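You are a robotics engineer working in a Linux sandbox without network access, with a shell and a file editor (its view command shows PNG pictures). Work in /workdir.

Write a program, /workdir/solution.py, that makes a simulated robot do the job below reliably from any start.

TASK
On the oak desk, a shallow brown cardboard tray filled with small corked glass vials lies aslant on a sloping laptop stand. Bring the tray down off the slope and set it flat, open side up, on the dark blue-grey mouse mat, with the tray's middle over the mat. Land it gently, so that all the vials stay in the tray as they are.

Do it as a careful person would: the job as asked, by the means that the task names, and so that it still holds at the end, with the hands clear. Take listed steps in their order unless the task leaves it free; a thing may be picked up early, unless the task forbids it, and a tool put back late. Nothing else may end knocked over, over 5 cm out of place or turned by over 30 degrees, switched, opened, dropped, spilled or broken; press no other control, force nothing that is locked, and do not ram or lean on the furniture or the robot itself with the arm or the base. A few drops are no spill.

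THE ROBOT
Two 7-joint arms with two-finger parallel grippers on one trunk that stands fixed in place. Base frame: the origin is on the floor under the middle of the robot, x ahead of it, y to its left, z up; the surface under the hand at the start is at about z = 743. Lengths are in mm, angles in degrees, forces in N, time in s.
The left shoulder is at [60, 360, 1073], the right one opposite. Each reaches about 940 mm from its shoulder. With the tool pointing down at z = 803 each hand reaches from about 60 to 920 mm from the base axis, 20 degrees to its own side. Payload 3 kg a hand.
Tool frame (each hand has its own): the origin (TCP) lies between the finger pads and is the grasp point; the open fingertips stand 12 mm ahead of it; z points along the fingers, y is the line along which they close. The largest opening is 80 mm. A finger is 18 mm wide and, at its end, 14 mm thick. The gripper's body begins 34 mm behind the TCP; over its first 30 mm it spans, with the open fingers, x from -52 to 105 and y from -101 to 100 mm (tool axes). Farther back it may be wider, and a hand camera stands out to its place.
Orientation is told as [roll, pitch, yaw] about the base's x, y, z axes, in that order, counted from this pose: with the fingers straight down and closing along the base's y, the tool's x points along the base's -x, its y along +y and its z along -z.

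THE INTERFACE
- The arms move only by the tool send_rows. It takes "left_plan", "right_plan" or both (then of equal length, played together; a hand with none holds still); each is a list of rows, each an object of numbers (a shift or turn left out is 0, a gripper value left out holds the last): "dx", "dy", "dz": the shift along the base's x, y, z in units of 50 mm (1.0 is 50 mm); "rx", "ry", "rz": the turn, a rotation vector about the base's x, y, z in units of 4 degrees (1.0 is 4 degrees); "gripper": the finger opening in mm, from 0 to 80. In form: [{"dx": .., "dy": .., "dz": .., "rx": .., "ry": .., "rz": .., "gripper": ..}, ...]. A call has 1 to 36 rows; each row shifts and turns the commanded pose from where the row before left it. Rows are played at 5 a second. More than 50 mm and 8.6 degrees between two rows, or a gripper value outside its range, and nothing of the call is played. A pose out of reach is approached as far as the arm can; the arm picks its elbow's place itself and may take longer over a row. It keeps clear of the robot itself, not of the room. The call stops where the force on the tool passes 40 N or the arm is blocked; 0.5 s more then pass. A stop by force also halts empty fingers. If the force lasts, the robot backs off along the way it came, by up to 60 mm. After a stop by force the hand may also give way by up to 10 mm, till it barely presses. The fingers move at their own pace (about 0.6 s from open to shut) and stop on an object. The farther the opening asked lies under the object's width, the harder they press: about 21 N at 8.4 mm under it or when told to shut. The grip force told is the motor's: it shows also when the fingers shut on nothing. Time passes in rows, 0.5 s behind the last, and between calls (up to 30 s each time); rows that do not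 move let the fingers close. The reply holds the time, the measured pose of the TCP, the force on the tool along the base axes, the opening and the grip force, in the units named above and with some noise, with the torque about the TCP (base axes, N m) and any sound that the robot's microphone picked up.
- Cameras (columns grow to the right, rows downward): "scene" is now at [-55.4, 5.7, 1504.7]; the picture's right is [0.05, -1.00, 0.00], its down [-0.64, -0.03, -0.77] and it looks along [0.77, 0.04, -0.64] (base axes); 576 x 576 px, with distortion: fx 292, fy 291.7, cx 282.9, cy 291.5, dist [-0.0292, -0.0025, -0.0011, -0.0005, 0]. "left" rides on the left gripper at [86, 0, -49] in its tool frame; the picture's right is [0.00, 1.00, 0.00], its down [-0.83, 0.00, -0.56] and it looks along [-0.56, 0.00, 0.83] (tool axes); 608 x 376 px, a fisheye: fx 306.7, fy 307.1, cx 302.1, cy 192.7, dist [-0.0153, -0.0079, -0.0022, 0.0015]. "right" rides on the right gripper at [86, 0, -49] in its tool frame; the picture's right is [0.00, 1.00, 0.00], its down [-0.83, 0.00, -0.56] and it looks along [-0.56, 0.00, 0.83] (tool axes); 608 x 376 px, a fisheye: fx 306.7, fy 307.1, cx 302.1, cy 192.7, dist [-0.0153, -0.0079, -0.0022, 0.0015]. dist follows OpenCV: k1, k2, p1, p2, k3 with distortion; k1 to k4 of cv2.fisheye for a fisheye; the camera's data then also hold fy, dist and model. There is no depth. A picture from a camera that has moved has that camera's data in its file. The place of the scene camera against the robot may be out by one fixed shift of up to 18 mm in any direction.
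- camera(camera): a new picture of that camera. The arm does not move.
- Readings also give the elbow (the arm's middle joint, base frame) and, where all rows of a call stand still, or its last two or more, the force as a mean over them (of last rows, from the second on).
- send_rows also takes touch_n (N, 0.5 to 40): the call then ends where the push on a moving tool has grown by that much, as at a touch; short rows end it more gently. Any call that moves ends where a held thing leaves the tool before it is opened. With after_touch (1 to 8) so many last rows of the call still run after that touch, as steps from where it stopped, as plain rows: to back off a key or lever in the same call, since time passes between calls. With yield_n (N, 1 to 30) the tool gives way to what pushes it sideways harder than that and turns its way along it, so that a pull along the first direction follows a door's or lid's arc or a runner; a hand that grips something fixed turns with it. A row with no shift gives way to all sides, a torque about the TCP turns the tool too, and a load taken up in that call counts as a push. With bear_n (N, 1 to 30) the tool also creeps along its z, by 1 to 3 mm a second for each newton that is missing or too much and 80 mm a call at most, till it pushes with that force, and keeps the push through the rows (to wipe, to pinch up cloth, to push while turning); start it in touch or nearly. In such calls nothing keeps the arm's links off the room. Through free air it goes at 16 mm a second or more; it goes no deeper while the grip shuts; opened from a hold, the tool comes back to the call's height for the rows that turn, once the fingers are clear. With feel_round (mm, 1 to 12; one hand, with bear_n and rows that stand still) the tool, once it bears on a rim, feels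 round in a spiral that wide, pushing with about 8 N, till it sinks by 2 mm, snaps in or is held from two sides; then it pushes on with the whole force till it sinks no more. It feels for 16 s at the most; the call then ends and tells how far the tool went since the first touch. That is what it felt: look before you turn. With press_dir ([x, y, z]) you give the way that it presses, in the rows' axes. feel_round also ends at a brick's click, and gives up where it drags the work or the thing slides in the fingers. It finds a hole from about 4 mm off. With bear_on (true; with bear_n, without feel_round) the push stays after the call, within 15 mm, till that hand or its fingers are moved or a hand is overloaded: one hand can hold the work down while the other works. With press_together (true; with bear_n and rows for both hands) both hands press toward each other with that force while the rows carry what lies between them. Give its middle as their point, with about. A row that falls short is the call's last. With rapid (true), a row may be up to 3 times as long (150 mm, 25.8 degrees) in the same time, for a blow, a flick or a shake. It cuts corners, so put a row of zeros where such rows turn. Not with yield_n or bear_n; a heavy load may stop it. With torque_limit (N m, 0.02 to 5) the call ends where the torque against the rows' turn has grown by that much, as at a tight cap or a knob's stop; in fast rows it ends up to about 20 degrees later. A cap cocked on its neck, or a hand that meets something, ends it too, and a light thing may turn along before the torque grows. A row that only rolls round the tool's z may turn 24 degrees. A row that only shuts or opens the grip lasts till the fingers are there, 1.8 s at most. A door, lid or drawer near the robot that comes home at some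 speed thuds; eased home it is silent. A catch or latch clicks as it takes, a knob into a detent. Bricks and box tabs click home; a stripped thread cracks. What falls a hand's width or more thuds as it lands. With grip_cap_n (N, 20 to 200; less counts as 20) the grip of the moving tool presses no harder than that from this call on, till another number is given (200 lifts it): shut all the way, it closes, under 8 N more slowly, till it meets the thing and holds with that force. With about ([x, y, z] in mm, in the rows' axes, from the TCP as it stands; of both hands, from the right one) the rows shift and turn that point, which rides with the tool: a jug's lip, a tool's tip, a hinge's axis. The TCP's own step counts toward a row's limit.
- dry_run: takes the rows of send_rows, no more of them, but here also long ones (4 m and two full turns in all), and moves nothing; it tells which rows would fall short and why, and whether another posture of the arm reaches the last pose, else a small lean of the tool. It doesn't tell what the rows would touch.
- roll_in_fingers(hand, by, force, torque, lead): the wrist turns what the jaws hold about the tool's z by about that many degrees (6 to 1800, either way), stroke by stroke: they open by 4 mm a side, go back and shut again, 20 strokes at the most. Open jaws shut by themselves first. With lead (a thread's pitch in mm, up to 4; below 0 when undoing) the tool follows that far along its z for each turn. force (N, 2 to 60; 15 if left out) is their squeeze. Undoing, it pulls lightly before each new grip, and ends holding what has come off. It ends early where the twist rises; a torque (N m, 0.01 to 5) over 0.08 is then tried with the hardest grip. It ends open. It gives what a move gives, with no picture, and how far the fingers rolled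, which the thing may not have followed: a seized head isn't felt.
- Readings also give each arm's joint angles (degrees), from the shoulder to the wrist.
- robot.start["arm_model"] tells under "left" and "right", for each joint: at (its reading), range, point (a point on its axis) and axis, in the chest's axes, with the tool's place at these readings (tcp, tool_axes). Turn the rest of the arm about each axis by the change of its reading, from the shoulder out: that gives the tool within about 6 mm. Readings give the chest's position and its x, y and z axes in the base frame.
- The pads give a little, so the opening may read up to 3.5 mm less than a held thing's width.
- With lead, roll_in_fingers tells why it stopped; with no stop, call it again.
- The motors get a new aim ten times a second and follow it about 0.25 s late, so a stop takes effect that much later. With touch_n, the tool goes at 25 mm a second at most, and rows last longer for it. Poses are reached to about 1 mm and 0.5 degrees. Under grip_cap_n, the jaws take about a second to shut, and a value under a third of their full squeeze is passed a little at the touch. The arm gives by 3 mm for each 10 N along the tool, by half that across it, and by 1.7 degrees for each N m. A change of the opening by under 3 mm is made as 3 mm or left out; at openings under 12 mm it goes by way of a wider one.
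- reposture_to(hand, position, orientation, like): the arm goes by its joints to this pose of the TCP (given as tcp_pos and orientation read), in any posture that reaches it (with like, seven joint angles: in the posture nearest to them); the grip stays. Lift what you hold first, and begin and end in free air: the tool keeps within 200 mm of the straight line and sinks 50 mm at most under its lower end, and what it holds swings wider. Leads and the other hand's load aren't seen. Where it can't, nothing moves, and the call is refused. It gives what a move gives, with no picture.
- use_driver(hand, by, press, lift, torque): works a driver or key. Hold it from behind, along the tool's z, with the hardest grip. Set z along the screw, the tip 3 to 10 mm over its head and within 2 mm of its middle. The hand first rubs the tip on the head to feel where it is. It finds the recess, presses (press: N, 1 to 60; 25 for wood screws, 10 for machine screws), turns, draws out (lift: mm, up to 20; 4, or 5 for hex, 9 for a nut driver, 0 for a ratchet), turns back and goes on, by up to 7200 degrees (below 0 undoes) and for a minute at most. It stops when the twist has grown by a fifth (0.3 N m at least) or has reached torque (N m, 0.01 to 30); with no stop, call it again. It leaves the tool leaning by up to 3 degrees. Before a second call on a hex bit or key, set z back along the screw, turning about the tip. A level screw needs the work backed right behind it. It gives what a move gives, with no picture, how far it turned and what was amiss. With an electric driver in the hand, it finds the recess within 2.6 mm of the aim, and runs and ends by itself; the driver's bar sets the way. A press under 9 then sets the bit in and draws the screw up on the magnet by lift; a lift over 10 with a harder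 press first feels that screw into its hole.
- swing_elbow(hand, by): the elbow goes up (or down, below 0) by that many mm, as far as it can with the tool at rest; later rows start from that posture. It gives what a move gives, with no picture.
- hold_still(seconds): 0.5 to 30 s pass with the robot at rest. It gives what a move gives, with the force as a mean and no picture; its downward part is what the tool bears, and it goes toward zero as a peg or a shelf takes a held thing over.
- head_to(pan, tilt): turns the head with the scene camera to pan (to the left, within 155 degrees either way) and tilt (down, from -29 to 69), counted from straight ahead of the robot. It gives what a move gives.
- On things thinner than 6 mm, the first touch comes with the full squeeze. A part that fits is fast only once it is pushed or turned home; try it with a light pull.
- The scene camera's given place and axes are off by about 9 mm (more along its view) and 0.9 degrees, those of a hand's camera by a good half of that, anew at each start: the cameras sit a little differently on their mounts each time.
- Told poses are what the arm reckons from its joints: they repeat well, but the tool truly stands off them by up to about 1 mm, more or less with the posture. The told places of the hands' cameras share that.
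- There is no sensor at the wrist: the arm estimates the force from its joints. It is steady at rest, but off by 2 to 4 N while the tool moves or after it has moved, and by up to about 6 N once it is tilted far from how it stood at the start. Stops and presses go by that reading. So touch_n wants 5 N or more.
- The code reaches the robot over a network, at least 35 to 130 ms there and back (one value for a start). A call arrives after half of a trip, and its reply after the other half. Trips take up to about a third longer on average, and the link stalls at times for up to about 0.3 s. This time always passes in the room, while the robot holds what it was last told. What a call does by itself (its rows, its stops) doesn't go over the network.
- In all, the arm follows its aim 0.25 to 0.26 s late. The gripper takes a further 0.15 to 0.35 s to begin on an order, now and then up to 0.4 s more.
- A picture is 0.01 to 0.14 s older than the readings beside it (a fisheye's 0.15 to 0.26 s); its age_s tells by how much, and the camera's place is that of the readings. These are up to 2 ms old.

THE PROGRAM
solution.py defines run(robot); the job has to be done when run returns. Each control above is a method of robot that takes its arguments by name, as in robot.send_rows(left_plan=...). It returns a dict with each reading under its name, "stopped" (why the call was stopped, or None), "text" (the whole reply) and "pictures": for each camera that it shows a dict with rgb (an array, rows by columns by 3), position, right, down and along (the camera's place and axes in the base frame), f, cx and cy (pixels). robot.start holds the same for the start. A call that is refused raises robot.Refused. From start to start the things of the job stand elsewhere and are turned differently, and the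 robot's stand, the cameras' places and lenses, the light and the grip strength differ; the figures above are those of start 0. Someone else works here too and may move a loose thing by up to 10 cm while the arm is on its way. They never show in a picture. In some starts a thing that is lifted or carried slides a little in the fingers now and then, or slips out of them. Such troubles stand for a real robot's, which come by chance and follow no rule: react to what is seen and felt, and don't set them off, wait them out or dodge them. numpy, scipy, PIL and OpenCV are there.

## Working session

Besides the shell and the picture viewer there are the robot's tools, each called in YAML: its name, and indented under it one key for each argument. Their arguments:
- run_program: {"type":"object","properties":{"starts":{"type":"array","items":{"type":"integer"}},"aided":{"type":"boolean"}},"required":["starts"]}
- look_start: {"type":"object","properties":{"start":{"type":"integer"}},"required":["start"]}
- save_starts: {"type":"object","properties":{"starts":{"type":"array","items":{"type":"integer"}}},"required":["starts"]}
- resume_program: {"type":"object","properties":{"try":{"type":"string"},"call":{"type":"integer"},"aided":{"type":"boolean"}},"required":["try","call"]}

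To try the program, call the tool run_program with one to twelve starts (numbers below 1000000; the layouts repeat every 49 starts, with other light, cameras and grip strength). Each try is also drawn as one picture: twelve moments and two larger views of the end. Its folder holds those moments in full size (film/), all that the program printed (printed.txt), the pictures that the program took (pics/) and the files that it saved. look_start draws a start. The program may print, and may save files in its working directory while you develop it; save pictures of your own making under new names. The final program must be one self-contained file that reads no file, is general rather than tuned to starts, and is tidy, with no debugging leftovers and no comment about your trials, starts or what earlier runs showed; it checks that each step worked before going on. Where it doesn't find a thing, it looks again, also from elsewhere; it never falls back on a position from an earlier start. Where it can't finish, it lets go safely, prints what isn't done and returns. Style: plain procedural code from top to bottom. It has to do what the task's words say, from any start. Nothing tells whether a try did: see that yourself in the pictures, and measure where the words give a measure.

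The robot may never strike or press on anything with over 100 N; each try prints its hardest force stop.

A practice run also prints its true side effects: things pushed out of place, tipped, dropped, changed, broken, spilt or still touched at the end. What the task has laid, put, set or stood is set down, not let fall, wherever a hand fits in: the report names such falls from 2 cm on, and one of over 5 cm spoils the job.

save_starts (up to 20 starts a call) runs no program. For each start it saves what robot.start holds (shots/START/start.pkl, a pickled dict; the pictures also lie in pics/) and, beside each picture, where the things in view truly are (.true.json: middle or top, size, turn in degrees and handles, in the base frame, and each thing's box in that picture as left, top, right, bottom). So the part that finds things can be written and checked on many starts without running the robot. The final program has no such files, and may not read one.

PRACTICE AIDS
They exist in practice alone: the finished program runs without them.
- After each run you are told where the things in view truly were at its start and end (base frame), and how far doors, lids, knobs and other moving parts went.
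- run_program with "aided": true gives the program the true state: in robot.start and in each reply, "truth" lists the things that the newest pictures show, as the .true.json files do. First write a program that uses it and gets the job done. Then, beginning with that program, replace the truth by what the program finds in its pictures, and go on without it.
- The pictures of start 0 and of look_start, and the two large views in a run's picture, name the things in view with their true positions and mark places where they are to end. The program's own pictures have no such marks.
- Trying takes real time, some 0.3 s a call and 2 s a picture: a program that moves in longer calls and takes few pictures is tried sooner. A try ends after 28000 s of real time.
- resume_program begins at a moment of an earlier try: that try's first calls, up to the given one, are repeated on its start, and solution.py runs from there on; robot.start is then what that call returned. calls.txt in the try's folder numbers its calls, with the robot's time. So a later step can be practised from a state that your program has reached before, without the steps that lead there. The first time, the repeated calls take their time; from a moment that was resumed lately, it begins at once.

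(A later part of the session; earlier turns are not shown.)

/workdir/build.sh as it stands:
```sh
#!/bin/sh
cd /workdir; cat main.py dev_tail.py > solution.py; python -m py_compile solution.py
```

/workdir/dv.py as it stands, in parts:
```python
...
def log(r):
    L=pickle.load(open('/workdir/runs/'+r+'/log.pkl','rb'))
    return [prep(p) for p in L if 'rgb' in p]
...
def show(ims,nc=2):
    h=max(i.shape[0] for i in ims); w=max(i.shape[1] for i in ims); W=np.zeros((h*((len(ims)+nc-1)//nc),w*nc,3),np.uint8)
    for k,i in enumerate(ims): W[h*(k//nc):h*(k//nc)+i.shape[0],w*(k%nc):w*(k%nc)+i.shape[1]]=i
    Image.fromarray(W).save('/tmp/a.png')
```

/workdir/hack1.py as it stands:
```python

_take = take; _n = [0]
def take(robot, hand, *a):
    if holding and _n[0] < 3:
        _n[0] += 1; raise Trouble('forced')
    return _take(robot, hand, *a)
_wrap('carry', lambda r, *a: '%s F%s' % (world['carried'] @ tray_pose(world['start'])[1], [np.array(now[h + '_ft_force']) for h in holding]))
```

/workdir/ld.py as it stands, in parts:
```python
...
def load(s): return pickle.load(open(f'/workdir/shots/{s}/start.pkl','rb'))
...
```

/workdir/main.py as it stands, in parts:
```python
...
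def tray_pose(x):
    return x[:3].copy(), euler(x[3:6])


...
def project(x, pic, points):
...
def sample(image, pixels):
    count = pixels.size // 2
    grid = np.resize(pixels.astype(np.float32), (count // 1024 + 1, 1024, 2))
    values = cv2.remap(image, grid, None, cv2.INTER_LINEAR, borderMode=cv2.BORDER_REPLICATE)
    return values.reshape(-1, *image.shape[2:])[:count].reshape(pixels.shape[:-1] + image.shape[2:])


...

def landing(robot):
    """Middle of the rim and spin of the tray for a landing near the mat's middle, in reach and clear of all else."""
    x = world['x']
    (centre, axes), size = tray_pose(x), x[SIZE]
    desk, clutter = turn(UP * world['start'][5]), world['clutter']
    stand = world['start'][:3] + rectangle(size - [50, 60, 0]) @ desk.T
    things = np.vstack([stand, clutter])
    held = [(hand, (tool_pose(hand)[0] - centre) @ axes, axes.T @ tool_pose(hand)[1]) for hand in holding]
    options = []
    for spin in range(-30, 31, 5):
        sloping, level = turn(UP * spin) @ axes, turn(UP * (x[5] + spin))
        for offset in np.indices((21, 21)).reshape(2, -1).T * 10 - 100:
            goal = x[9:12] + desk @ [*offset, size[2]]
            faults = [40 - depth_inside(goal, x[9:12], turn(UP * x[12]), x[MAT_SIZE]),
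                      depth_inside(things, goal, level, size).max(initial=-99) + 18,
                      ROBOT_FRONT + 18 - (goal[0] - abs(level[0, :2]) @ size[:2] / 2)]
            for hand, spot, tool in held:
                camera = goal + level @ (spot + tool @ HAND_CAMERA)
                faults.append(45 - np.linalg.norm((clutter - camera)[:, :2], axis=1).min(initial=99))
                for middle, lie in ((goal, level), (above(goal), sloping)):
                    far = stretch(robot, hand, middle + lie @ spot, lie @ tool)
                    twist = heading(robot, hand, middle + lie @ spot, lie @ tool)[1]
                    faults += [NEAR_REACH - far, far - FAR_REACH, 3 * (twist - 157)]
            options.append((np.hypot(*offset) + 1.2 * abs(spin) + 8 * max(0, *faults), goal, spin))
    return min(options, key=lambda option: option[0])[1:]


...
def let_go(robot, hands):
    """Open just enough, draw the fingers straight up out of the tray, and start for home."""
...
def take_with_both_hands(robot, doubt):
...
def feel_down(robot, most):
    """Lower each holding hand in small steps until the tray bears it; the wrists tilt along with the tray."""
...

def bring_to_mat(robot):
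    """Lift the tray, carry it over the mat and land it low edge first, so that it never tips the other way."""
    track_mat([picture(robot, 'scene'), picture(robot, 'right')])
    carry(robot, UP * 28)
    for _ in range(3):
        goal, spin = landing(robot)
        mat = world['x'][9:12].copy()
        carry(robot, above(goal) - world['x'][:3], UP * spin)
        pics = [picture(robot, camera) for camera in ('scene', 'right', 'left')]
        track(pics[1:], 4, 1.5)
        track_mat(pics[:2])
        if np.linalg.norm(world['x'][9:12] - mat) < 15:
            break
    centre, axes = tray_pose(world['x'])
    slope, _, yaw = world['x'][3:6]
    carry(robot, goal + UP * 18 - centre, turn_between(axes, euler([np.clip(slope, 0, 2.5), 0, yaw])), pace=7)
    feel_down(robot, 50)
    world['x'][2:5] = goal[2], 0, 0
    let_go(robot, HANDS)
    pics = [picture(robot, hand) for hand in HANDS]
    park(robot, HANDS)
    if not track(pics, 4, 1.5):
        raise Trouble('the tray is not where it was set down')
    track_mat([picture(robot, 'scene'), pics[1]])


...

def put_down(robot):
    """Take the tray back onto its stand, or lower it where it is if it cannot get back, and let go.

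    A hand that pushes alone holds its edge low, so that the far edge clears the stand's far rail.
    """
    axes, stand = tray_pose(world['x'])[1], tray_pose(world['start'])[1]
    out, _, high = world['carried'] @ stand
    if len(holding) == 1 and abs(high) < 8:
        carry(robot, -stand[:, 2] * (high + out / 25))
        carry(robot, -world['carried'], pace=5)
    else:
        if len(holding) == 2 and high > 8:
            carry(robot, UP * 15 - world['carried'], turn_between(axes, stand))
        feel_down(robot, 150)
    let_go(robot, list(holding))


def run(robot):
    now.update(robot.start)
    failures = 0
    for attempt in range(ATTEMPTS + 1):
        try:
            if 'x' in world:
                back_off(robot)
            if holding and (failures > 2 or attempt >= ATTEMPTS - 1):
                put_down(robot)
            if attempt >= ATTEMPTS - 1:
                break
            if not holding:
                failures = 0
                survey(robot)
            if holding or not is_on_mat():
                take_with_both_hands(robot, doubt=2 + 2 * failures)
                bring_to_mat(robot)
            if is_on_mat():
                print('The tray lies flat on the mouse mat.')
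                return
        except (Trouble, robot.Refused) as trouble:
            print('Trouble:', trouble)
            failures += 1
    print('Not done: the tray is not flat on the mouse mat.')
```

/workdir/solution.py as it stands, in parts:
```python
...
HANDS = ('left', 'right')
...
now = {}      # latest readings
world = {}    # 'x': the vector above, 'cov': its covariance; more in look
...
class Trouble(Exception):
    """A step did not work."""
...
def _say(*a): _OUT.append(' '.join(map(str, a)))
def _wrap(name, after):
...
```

run_program:
  starts: [224,216,227]
  aided: true

```text
start 224: the program ran to its end; ended at 199 s after 89 calls; force stops 0; side effects: none; picture: runs/024_start224/film.png
truly, at the start (base frame, mm): cardboard tray middle [841.0, 320.0, 852.0], turned -136.0 degrees; mouse mat middle [563.0, 32.0, 742.0], turned 65.0 degrees; corked vial middle [703.0, 331.0, 827.0], turned -140.0 degrees; corked vial middle [737.0, 361.0, 827.0], turned -140.0 degrees; corked vial middle [746.0, 255.0, 853.0], turned -136.0 degrees; corked vial middle [770.0, 392.0, 827.0], turned -140.0 degrees; corked vial middle [778.0, 286.0, 853.0], turned -136.0 degrees; corked vial middle [801.0, 332.0, 850.0], turned -151.0 degrees; corked vial middle [803.0, 424.0, 827.0], turned -140.0 degrees; corked vial middle [792.0, 233.0, 862.0], turned -136.0 degrees; corked vial middle [812.0, 296.0, 845.0], turned -161.0 degrees; corked vial middle [805.0, 191.0, 869.0], turned -138.0 degrees; desk lamp lower arm middle [773.0, -349.0, 926.0], turned to -0.0 degrees (shut -30.0, open 20.0); corked vial middle [834.0, 364.0, 850.0], turned -148.0 degrees; desk lamp switch middle [755.0, -288.0, 778.0], turned to -0.0 degrees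 (shut 0.0, open 50.0); corked vial middle [826.0, 252.0, 852.0], turned -160.0 degrees
truly, at the end (base frame, mm): cardboard tray middle [563.0, 33.0, 765.0], turned -135.0 degrees; mouse mat middle [563.0, 32.0, 742.0], turned 65.0 degrees
truly, parts that move: desk lamp lower arm turns from -30 (shut) to 20 (open) degrees: -0 at the start, -0 to -0 on the way, -0 at the end; desk lamp switch turns from 0 (shut) to 50 (open) degrees: -0 at the start, -0 to -0 on the way, -0 at the end
Trouble: forced
Trouble: forced
Trouble: forced
The tray lies flat on the mouse mat.

start 216: the program ran to its end; ended at 180 s after 77 calls; force stops 0; side effects: none; picture: runs/024_start216/film.png
truly, at the start (base frame, mm): cardboard tray middle [968.0, -298.0, 866.0], turned -176.0 degrees; mouse mat middle [555.0, -346.0, 756.0], turned 6.0 degrees; desk lamp upper arm middle [483.0, -767.0, 1124.0], turned to -0.0 degrees (shut -30.0, open 40.0); desk lamp shade middle [580.0, -740.0, 1069.0], turned to -0.0 degrees (shut -10.0, open 45.0); desk lamp lower arm middle [486.0, -767.0, 939.0], turned to -0.0 degrees (shut -30.0, open 20.0); desk lamp switch middle [512.0, -709.0, 792.0], turned to -0.0 degrees (shut 0.0, open 50.0); inkjet printer power button middle [288.0, -797.0, 819.0], slid to -0.0 (shut 0.0, open 3.0); wide monitor power button middle [697.0, -710.0, 870.0], slid to -0.0 (shut 0.0, open 3.0); desk lamp middle [516.0, -765.0, 779.0], turned -176.0 degrees; inkjet printer print button middle [291.0, -846.0, 819.0], slid to -0.0 (shut 0.0, open 3.0)
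truly, at the end (base frame, mm): cardboard tray middle [555.0, -348.0, 778.0], turned -175.0 degrees; desk lamp upper arm middle [483.0, -767.0, 1124.0], turned to -0.0 degrees (shut -30.0, open 40.0); desk lamp shade middle [580.0, -740.0, 1069.0], turned to -0.0 degrees (shut -10.0, open 45.0)
truly, parts that move: desk lamp upper arm turns from -30 (shut) to 40 (open) degrees: -0 at the start, -0 to -0 on the way, -0 at the end; desk lamp shade turns from -10 (shut) to 45 (open) degrees: -0 at the start, -0 to -0 on the way, -0 at the end; desk lamp lower arm turns from -30 (shut) to 20 (open) degrees: -0 at the start, -0 to -0 on the way, -0 at the end; desk lamp switch turns from 0 (shut) to 50 (open) degrees: -0 at the start, -0 to -0 on the way, -0 at the end; inkjet printer power button slides from 0 (shut) to 3 (open) mm: -0 at the start, -0 to -0 on the way, -0 at the end; wide monitor power button slides from 0 (shut) to 3 (open) mm: -0 at the start, -0 to -0 on the way, -0 at the end; inkjet printer print button slides from 0 (shut) to 3 (open) mm: -0 at the start, -0 to -0 on the way, -0 at the end
Trouble: forced
Trouble: forced
Trouble: forced
The tray lies flat on the mouse mat.

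start 227: the program ran to its end; ended at 200 s after 88 calls; force stops 0; side effects: none; picture: runs/024_start227/film.png
truly, at the start (base frame, mm): cardboard tray middle [885.0, 318.0, 858.0], turned -139.0 degrees; mouse mat middle [645.0, 77.0, 748.0], turned -133.0 degrees; desk lamp shade middle [841.0, -268.0, 1061.0], turned to -0.0 degrees (shut -10.0, open 45.0); corked vial middle [770.0, 314.0, 851.0], turned -141.0 degrees; desk lamp upper arm middle [780.0, -348.0, 1117.0], turned to -0.0 degrees (shut -30.0, open 40.0)
truly, at the end (base frame, mm): cardboard tray middle [645.0, 77.0, 771.0], turned -138.0 degrees
truly, parts that move: desk lamp shade turns from -10 (shut) to 45 (open) degrees: -0 at the start, -0 to -0 on the way, -0 at the end; desk lamp upper arm turns from -30 (shut) to 40 (open) degrees: -0 at the start, -0 to -0 on the way, -0 at the end; desk lamp lower arm turns from -30 (shut) to 20 (open) degrees: -0 at the start, -0 to -0 on the way, -0 at the end; desk lamp switch turns from 0 (shut) to 50 (open) degrees: -0 at the start, -0 to -0 on the way, -0 at the end
Trouble: forced
Trouble: forced
Trouble: forced
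The tray lies flat on the mouse mat.
```

```bash
cd /workdir
cat > stand.py <<'E'
from dv import *
ims=[]
for r in sys.argv[1:]:
    L=log(r); x0=[p['x'] for p in L if p['x'] is not None][0]
    c,T=tray_pose(x0)
    for p in [q for q in L if q['camera']=='scene'][-1:]:
        X,Y=np.meshgrid(np.arange(-220,220,1.),np.arange(250,-250,-1.))
        P=c+np.dstack([X,Y,0*X-x0[8]])@T.T
        im=sample((255*(p['rgb']/255.)**.6).astype(np.float32),project(p['x'],p,P)).astype(np.uint8).copy()
        for k in (-110,110): cv2.line(im,(220+k,150),(220+k,420),(255,255,0))
        ims.append(im)
show(ims,4)
E
python stand.py 024_start224 024_start216 024_start227; grep -h '^carry' runs/024_*/dev.txt | cut -c1-110
```

```text
carry t52 [251.  -40.4   2.6] F[array([-0.3, -0.1, -0.7])]
carry t53 [251.6 -40.6  -6. ] F[array([-1.1, -0.6, -0.9])]
carry t61 [ 1.5 -1.5  0.4] F[array([-4.1,  0.9,  4.8])]
carry t121 [247.1 -33.8   2.2] F[array([ 0.1, -0.9,  0.6])]
carry t138 [247.8 -29.7  28.9] F[array([-0.7, -1.8, -2.6]), array([ 0.5,  1.9, -2.8])]
carry t143 [411.9  30.5  30.3] F[array([-0.9, -2.4, -2.5]), array([ 0.8,  2.4, -2.2])]
carry t149 [412.2  12.1 -75.4] F[array([-1.7, -3.6, -1. ]), array([-0.6,  3.5, -3.1])]
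carry t49 [112.9  -0.8   0.5] F[array([-0.2, -0.7, -0.3])]
carry t50 [113.   -0.3  -1.5] F[array([-2.3, -1.1,  3.7])]
carry t56 [1.3 1.7 0.2] F[array([-5.1, -3.1,  7.1])]
carry t112 [112.   -0.9   0.2] F[array([ 0.6,  0.8, -1.1])]
carry t152 [112.5   4.2  27.7] F[array([ 0.9,  0.2, -1.8]), array([-0.3, -0.8, -4.1])]
carry t158 [397.5  22.7  27.6] F[array([ 0.6,  0.7, -1.4]), array([-1.4,  2.1, -3.5])]
carry t165 [398.1   5.4 -70.9] F[array([1.1, 0. , 1. ]), array([-1.3, -0.2, -3.5])]
carry t52 [156.1  -1.3   1.8] F[array([1., 1., 0.])]
carry t54 [156.2  -0.9  -2.4] F[array([-0.1,  1. ,  1.7])]
carry t61 [ 1.7  2.4 -0.2] F[array([-3.7, -2.4,  4.9])]
carry t116 [154.1  -1.3   2. ] F[array([ 0.4,  1.6, -2.2])]
carry t156 [154.3   3.8  28.9] F[array([ 1. , -3. , -1.7]), array([ 1.7,  2.4, -3.6])]
carry t161 [338.2  31.8  32.8] F[array([ 0.4, -0.8, -2.6]), array([ 1.2,  1.1, -3.6])]
carry t167 [339.6  14.  -70.9] F[array([ 0.4, -1.1, -2.4]), array([ 2. ,  0.2, -1.6])]
```

View /tmp/a.png

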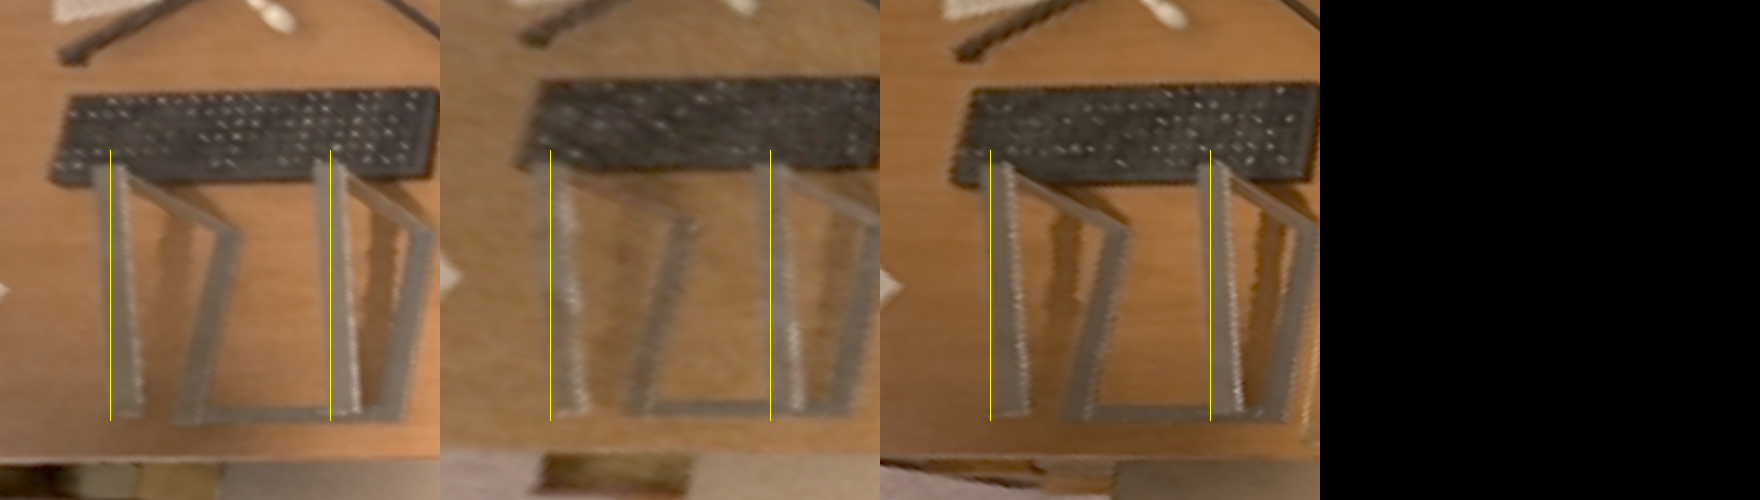

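```bash
cd /workdir && python - <<'E'
import pickle
M={}
for n,m in ((219,'back'),(221,'left'),(222,'right'),(225,'right2')):
    s=pickle.load(open('runs/023_start%d/log.pkl'%n,'rb'))[-1]['start']; M[m]=list(map(float,s['left_tcp_pos']))+list(map(float,s['right_tcp_pos']))
open('hack2.py','w').write('''
_M = %r
_carry = carry; _n = [0]
def _mode(robot): return min(_M, key=lambda m: np.linalg.norm(np.r_[robot.start['left_tcp_pos'], robot.start['right_tcp_pos']] - _M[m]))
def carry(robot, shift, *a, **kw):
    _carry(robot, shift, *a, **kw)
    m = _mode(robot)
    if len(holding) == 2:
        _n[0] += 1
        if m == 'back' and _n[0] in (2, 3, 4): raise Trouble('forced')
        if (m in HANDS and _n[0] == 1) or (m == 'right2' and _n[0] == 2):
            now.update(robot.send_rows(**{m.strip('2') + '_plan': [{'gripper': 12}] * 5 + [{'gripper': 0}] * 6}))
            _say('slip', m, now['left_opening'], now['right_opening'])
            raise Trouble('forced slip')
_wrap('carry', lambda r, *a: '%%s F%%s' %% (world['carried'] @ tray_pose(world['start'])[1], [np.array(now[h + '_ft_force']) for h in holding]))
'''%M)
E
./build.sh; cat hack2.py >> solution.py
```

```text
(no output)
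```

run_program:
  starts: [219,221,222,225]
  aided: true

```text
start 219: the program ran to its end; ended at 95 s after 40 calls; force stops 0; side effects: vial tray is still touched; vial tray doesn't lie flat; picture: runs/025_start219/film.png
truly, at the start (base frame, mm): cardboard tray middle [877.0, -172.0, 864.0], turned -174.0 degrees; mouse mat middle [572.0, -145.0, 755.0], turned -90.0 degrees; desk lamp shade middle [503.0, -626.0, 1068.0], turned to -0.0 degrees (shut -10.0, open 45.0); desk lamp upper arm middle [407.0, -656.0, 1124.0], turned to -0.0 degrees (shut -30.0, open 40.0); desk lamp lower arm middle [410.0, -655.0, 939.0], turned to -0.0 degrees (shut -30.0, open 20.0); wide monitor power button middle [619.0, -592.0, 870.0], slid to -0.0 (shut 0.0, open 3.0); desk lamp switch middle [434.0, -596.0, 792.0], turned to -0.0 degrees (shut 0.0, open 50.0); corked vial middle [762.0, -255.0, 885.0], turned -168.0 degrees; corked vial middle [789.0, -276.0, 877.0], turned -180.0 degrees; corked vial middle [767.0, -110.0, 859.0], turned -174.0 degrees; corked vial middle [778.0, -211.0, 877.0], turned -174.0 degrees; desk lamp middle [440.0, -652.0, 779.0], turned -174.0 degrees; computer mouse middle [739.0, -532.0, 772.0], turned -174.0 degrees; corked vial middle [812.0, -242.0, 883.0], turned -173.0 degrees; corked vial middle [753.0, -163.0, 868.0], turned -174.0 degrees; corked vial middle [838.0, -271.0, 877.0], turned 179.0 degrees
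truly, at the end (base frame, mm): cardboard tray middle [754.0, -139.0, 893.0], turned -168.0 degrees; mouse mat middle [572.0, -145.0, 755.0], turned -90.0 degrees; corked vial middle [649.0, -234.0, 914.0], turned -162.0 degrees; corked vial middle [678.0, -252.0, 905.0], turned -173.0 degrees; corked vial middle [698.0, -216.0, 912.0], turned -167.0 degrees; corked vial middle [660.0, -188.0, 907.0], turned -168.0 degrees; corked vial middle [726.0, -242.0, 904.0], turned -174.0 degrees; corked vial middle [876.0, -35.0, 886.0], turned -168.0 degrees; corked vial middle [829.0, -46.0, 887.0], turned -169.0 degrees; corked vial middle [708.0, -178.0, 906.0], turned -168.0 degrees; corked vial middle [782.0, -58.0, 889.0], turned -169.0 degrees; corked vial middle [631.0, -143.0, 900.0], turned -168.0 degrees; corked vial middle [746.0, -211.0, 912.0], turned -166.0 degrees; corked vial middle [774.0, -232.0, 903.0], turned -175.0 degrees; corked vial middle [678.0, -133.0, 899.0], turned -168.0 degrees; corked vial middle [868.0, -93.0, 895.0], turned -168.0 degrees
truly, parts that move: desk lamp shade turns from -10 (shut) to 45 (open) degrees: -0 at the start, -0 to -0 on the way, -0 at the end; desk lamp upper arm turns from -30 (shut) to 40 (open) degrees: -0 at the start, -0 to -0 on the way, -0 at the end; desk lamp lower arm turns from -30 (shut) to 20 (open) degrees: -0 at the start, -0 to -0 on the way, -0 at the end; wide monitor power button slides from 0 (shut) to 3 (open) mm: -0 at the start, -0 to -0 on the way, -0 at the end; desk lamp switch turns from 0 (shut) to 50 (open) degrees: -0 at the start, -0 to -0 on the way, -0 at the end
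Trouble: forced
Trouble: forced
Trouble: forced
Trouble: the right hand fell short
Trouble: the right hand fell short
Trouble: the right hand fell short
Trouble: the right hand fell short
Trouble: the right hand fell short
Trouble: the right hand fell short
Not done: the tray is not flat on the mouse mat.

start 221: the program ran to its end; ended at 138 s after 69 calls; force stops 0; side effects: none; picture: runs/025_start221/film.png
truly, at the start (base frame, mm): cardboard tray middle [699.0, 302.0, 858.0], turned -128.0 degrees; mouse mat middle [438.0, 28.0, 749.0], turned 105.0 degrees; corked vial middle [575.0, 274.0, 850.0], turned -128.0 degrees; corked vial middle [604.0, 311.0, 850.0], turned -128.0 degrees; corked vial middle [633.0, 348.0, 850.0], turned -126.0 degrees; corked vial middle [609.0, 223.0, 860.0], turned -128.0 degrees; corked vial middle [638.0, 260.0, 860.0], turned -128.0 degrees; corked vial middle [661.0, 386.0, 850.0], turned -128.0 degrees; corked vial middle [683.0, 162.0, 878.0], turned -125.0 degrees; corked vial middle [667.0, 297.0, 860.0], turned -128.0 degrees; corked vial middle [662.0, 205.0, 870.0], turned -128.0 degrees; corked vial middle [696.0, 334.0, 860.0], turned -128.0 degrees; corked vial middle [691.0, 422.0, 850.0], turned -127.0 degrees; corked vial middle [691.0, 242.0, 870.0], turned -128.0 degrees; corked vial middle [725.0, 371.0, 861.0], turned -128.0 degrees; corked vial middle [709.0, 204.0, 877.0], turned -123.0 degrees
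truly, at the end (base frame, mm): cardboard tray middle [455.0, 14.0, 771.0], turned -139.0 degrees; mouse mat middle [438.0, 28.0, 749.0], turned 105.0 degrees; desk lamp upper arm middle [720.0, -372.0, 1117.0], turned to -0.0 degrees (shut -30.0, open 40.0)
truly, parts that move: desk lamp upper arm turns from -30 (shut) to 40 (open) degrees: -0 at the start, -0 to -0 on the way, -0 at the end
Trouble: forced slip
The tray lies flat on the mouse mat.

start 222: the program ran to its end; ended at 131 s after 67 calls; force stops 0; side effects: none; picture: runs/025_start222/film.png
truly, at the start (base frame, mm): cardboard tray middle [708.0, 287.0, 854.0], turned -128.0 degrees; mouse mat middle [514.0, -52.0, 744.0], turned 76.0 degrees; corked vial middle [648.0, 327.0, 846.0], turned -131.0 degrees; corked vial middle [619.0, 291.0, 846.0], turned -131.0 degrees; corked vial middle [647.0, 391.0, 828.0], turned -133.0 degrees; corked vial middle [591.0, 254.0, 846.0], turned -131.0 degrees; corked vial middle [684.0, 422.0, 830.0], turned -132.0 degrees; corked vial middle [678.0, 280.0, 856.0], turned -128.0 degrees; corked vial middle [646.0, 248.0, 855.0], turned -126.0 degrees; corked vial middle [707.0, 317.0, 855.0], turned -128.0 degrees; desk lamp shade middle [774.0, -298.0, 1057.0], turned to -0.0 degrees (shut -10.0, open 45.0); corked vial middle [735.0, 353.0, 855.0], turned -128.0 degrees; corked vial middle [618.0, 207.0, 855.0], turned -126.0 degrees; corked vial middle [709.0, 462.0, 829.0], turned -132.0 degrees; corked vial middle [726.0, 266.0, 864.0], turned -128.0 degrees; corked vial middle [762.0, 391.0, 855.0], turned -128.0 degrees
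truly, at the end (base frame, mm): cardboard tray middle [513.0, -50.0, 767.0], turned -128.0 degrees; mouse mat middle [514.0, -52.0, 744.0], turned 76.0 degrees; desk lamp upper arm middle [729.0, -388.0, 1113.0], turned to -0.0 degrees (shut -30.0, open 40.0)
truly, parts that move: desk lamp shade turns from -10 (shut) to 45 (open) degrees: -0 at the start, -0 to -0 on the way, -0 at the end; desk lamp upper arm turns from -30 (shut) to 40 (open) degrees: -0 at the start, -0 to -0 on the way, -0 at the end; desk lamp switch turns from 0 (shut) to 50 (open) degrees: -0 at the start, -0 to -0 on the way, -0 at the end
Trouble: forced slip
The tray lies flat on the mouse mat.

start 225: the program ran to its end; ended at 107 s after 40 calls; force stops 0; side effects: vial tipped; vial tipped; vial tipped; vial tipped; vial tipped; vial tipped; picture: runs/025_start225/film.png
truly, at the start (base frame, mm): cardboard tray middle [771.0, 142.0, 854.0], turned -142.0 degrees; mouse mat middle [456.0, -49.0, 744.0], turned 32.0 degrees; corked vial middle [650.0, 150.0, 845.0], turned -141.0 degrees; corked vial middle [684.0, 176.0, 845.0], turned -141.0 degrees; corked vial middle [717.0, 203.0, 845.0], turned -141.0 degrees; corked vial middle [729.0, 18.0, 873.0], turned -133.0 degrees; corked vial middle [751.0, 230.0, 845.0], turned -141.0 degrees; corked vial middle [769.0, 8.0, 866.0], turned -147.0 degrees; corked vial middle [706.0, 120.0, 856.0], turned -142.0 degrees; corked vial middle [672.0, 93.0, 856.0], turned -142.0 degrees; corked vial middle [719.0, 62.0, 865.0], turned -142.0 degrees; corked vial middle [740.0, 146.0, 856.0], turned -142.0 degrees; corked vial middle [785.0, 257.0, 845.0], turned -141.0 degrees; desk lamp shade middle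 [698.0, -441.0, 1057.0], turned to -0.0 degrees (shut -10.0, open 45.0); corked vial middle [774.0, 173.0, 856.0], turned -142.0 degrees; corked vial middle [764.0, 52.0, 872.0], turned -123.0 degrees
truly, at the end (base frame, mm): cardboard tray middle [453.0, -46.0, 767.0], turned -141.0 degrees; desk lamp upper arm middle [634.0, -518.0, 1113.0], turned to -0.0 degrees (shut -30.0, open 40.0); desk lamp shade middle [698.0, -441.0, 1057.0], turned to -0.0 degrees (shut -10.0, open 45.0)
truly, parts that move: desk lamp shade turns from -10 (shut) to 45 (open) degrees: -0 at the start, -0 to -0 on the way, -0 at the end; desk lamp upper arm turns from -30 (shut) to 40 (open) degrees: -0 at the start, -0 to -0 on the way, -0 at the end
Trouble: forced slip
The tray lies flat on the mouse mat.
```

```bash
cd /workdir && python - <<'E'
s=open('main.py').read()
a=s.index("def put_down"); b=s.index("def run(robot)")
s=s[:a]+'''def put_down(robot):
    """Push the tray back onto its stand if it still lies on it, else lower it where it is; then let go.

    The pushing hand holds its edge low, so that the far edge clears the stand's far rail.
    """
    stand = tray_pose(world['start'])[1]
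    out, _, high = world['carried'] @ stand
    if len(holding) == 1 and abs(high) < 8:
        carry(robot, -stand[:, 2] * (high + out / 25))
        carry(robot, -world['carried'], pace=5)
    else:
        feel_down(robot, 220)
    let_go(robot, list(holding))


'''+s[b:]
s=s.replace('''def landing(robot):
    """Middle of the rim and spin of the tray for a landing near the mat's middle, in reach and clear of all else."""''','''def landing(robot, wish):
    """Middle of the rim and spin of the tray for a landing on the mat near wish, in reach and clear of all else."""''')
s=s.replace("options.append((np.hypot(*offset) + 1.2","options.append((np.hypot(*(goal - wish)[:2]) + 1.2")
s=s.replace('''def bring_to_mat(robot):
    """Lift the tray, carry it over the mat and land it low edge first, so that it never tips the other way."""''','''def bring_to_mat(robot, stuck):
    """Lift the tray, carry it over the mat and land it low edge first, so that it never tips the other way.

    It goes for the mat's middle or, if the arms got stuck on their way there, for the nearest place on the mat.
    """''')
s=s.replace('''        goal, spin = landing(robot)
        mat = world['x'][9:12].copy()
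''','''        mat = world['x'][9:12].copy()
        goal, spin = landing(robot, world['x'][:3] if stuck else mat)
''')
s=s.replace('''                take_with_both_hands(robot, doubt=2 + 2 * failures)
                bring_to_mat(robot)
''','''                stuck = len(holding) == 2
                take_with_both_hands(robot, doubt=2 + 2 * failures)
                bring_to_mat(robot, stuck)
''')
open('main.py','w').write(s)
E
./build.sh; diff exp/main_023.py main.py | grep -c .
```

```text
63
```

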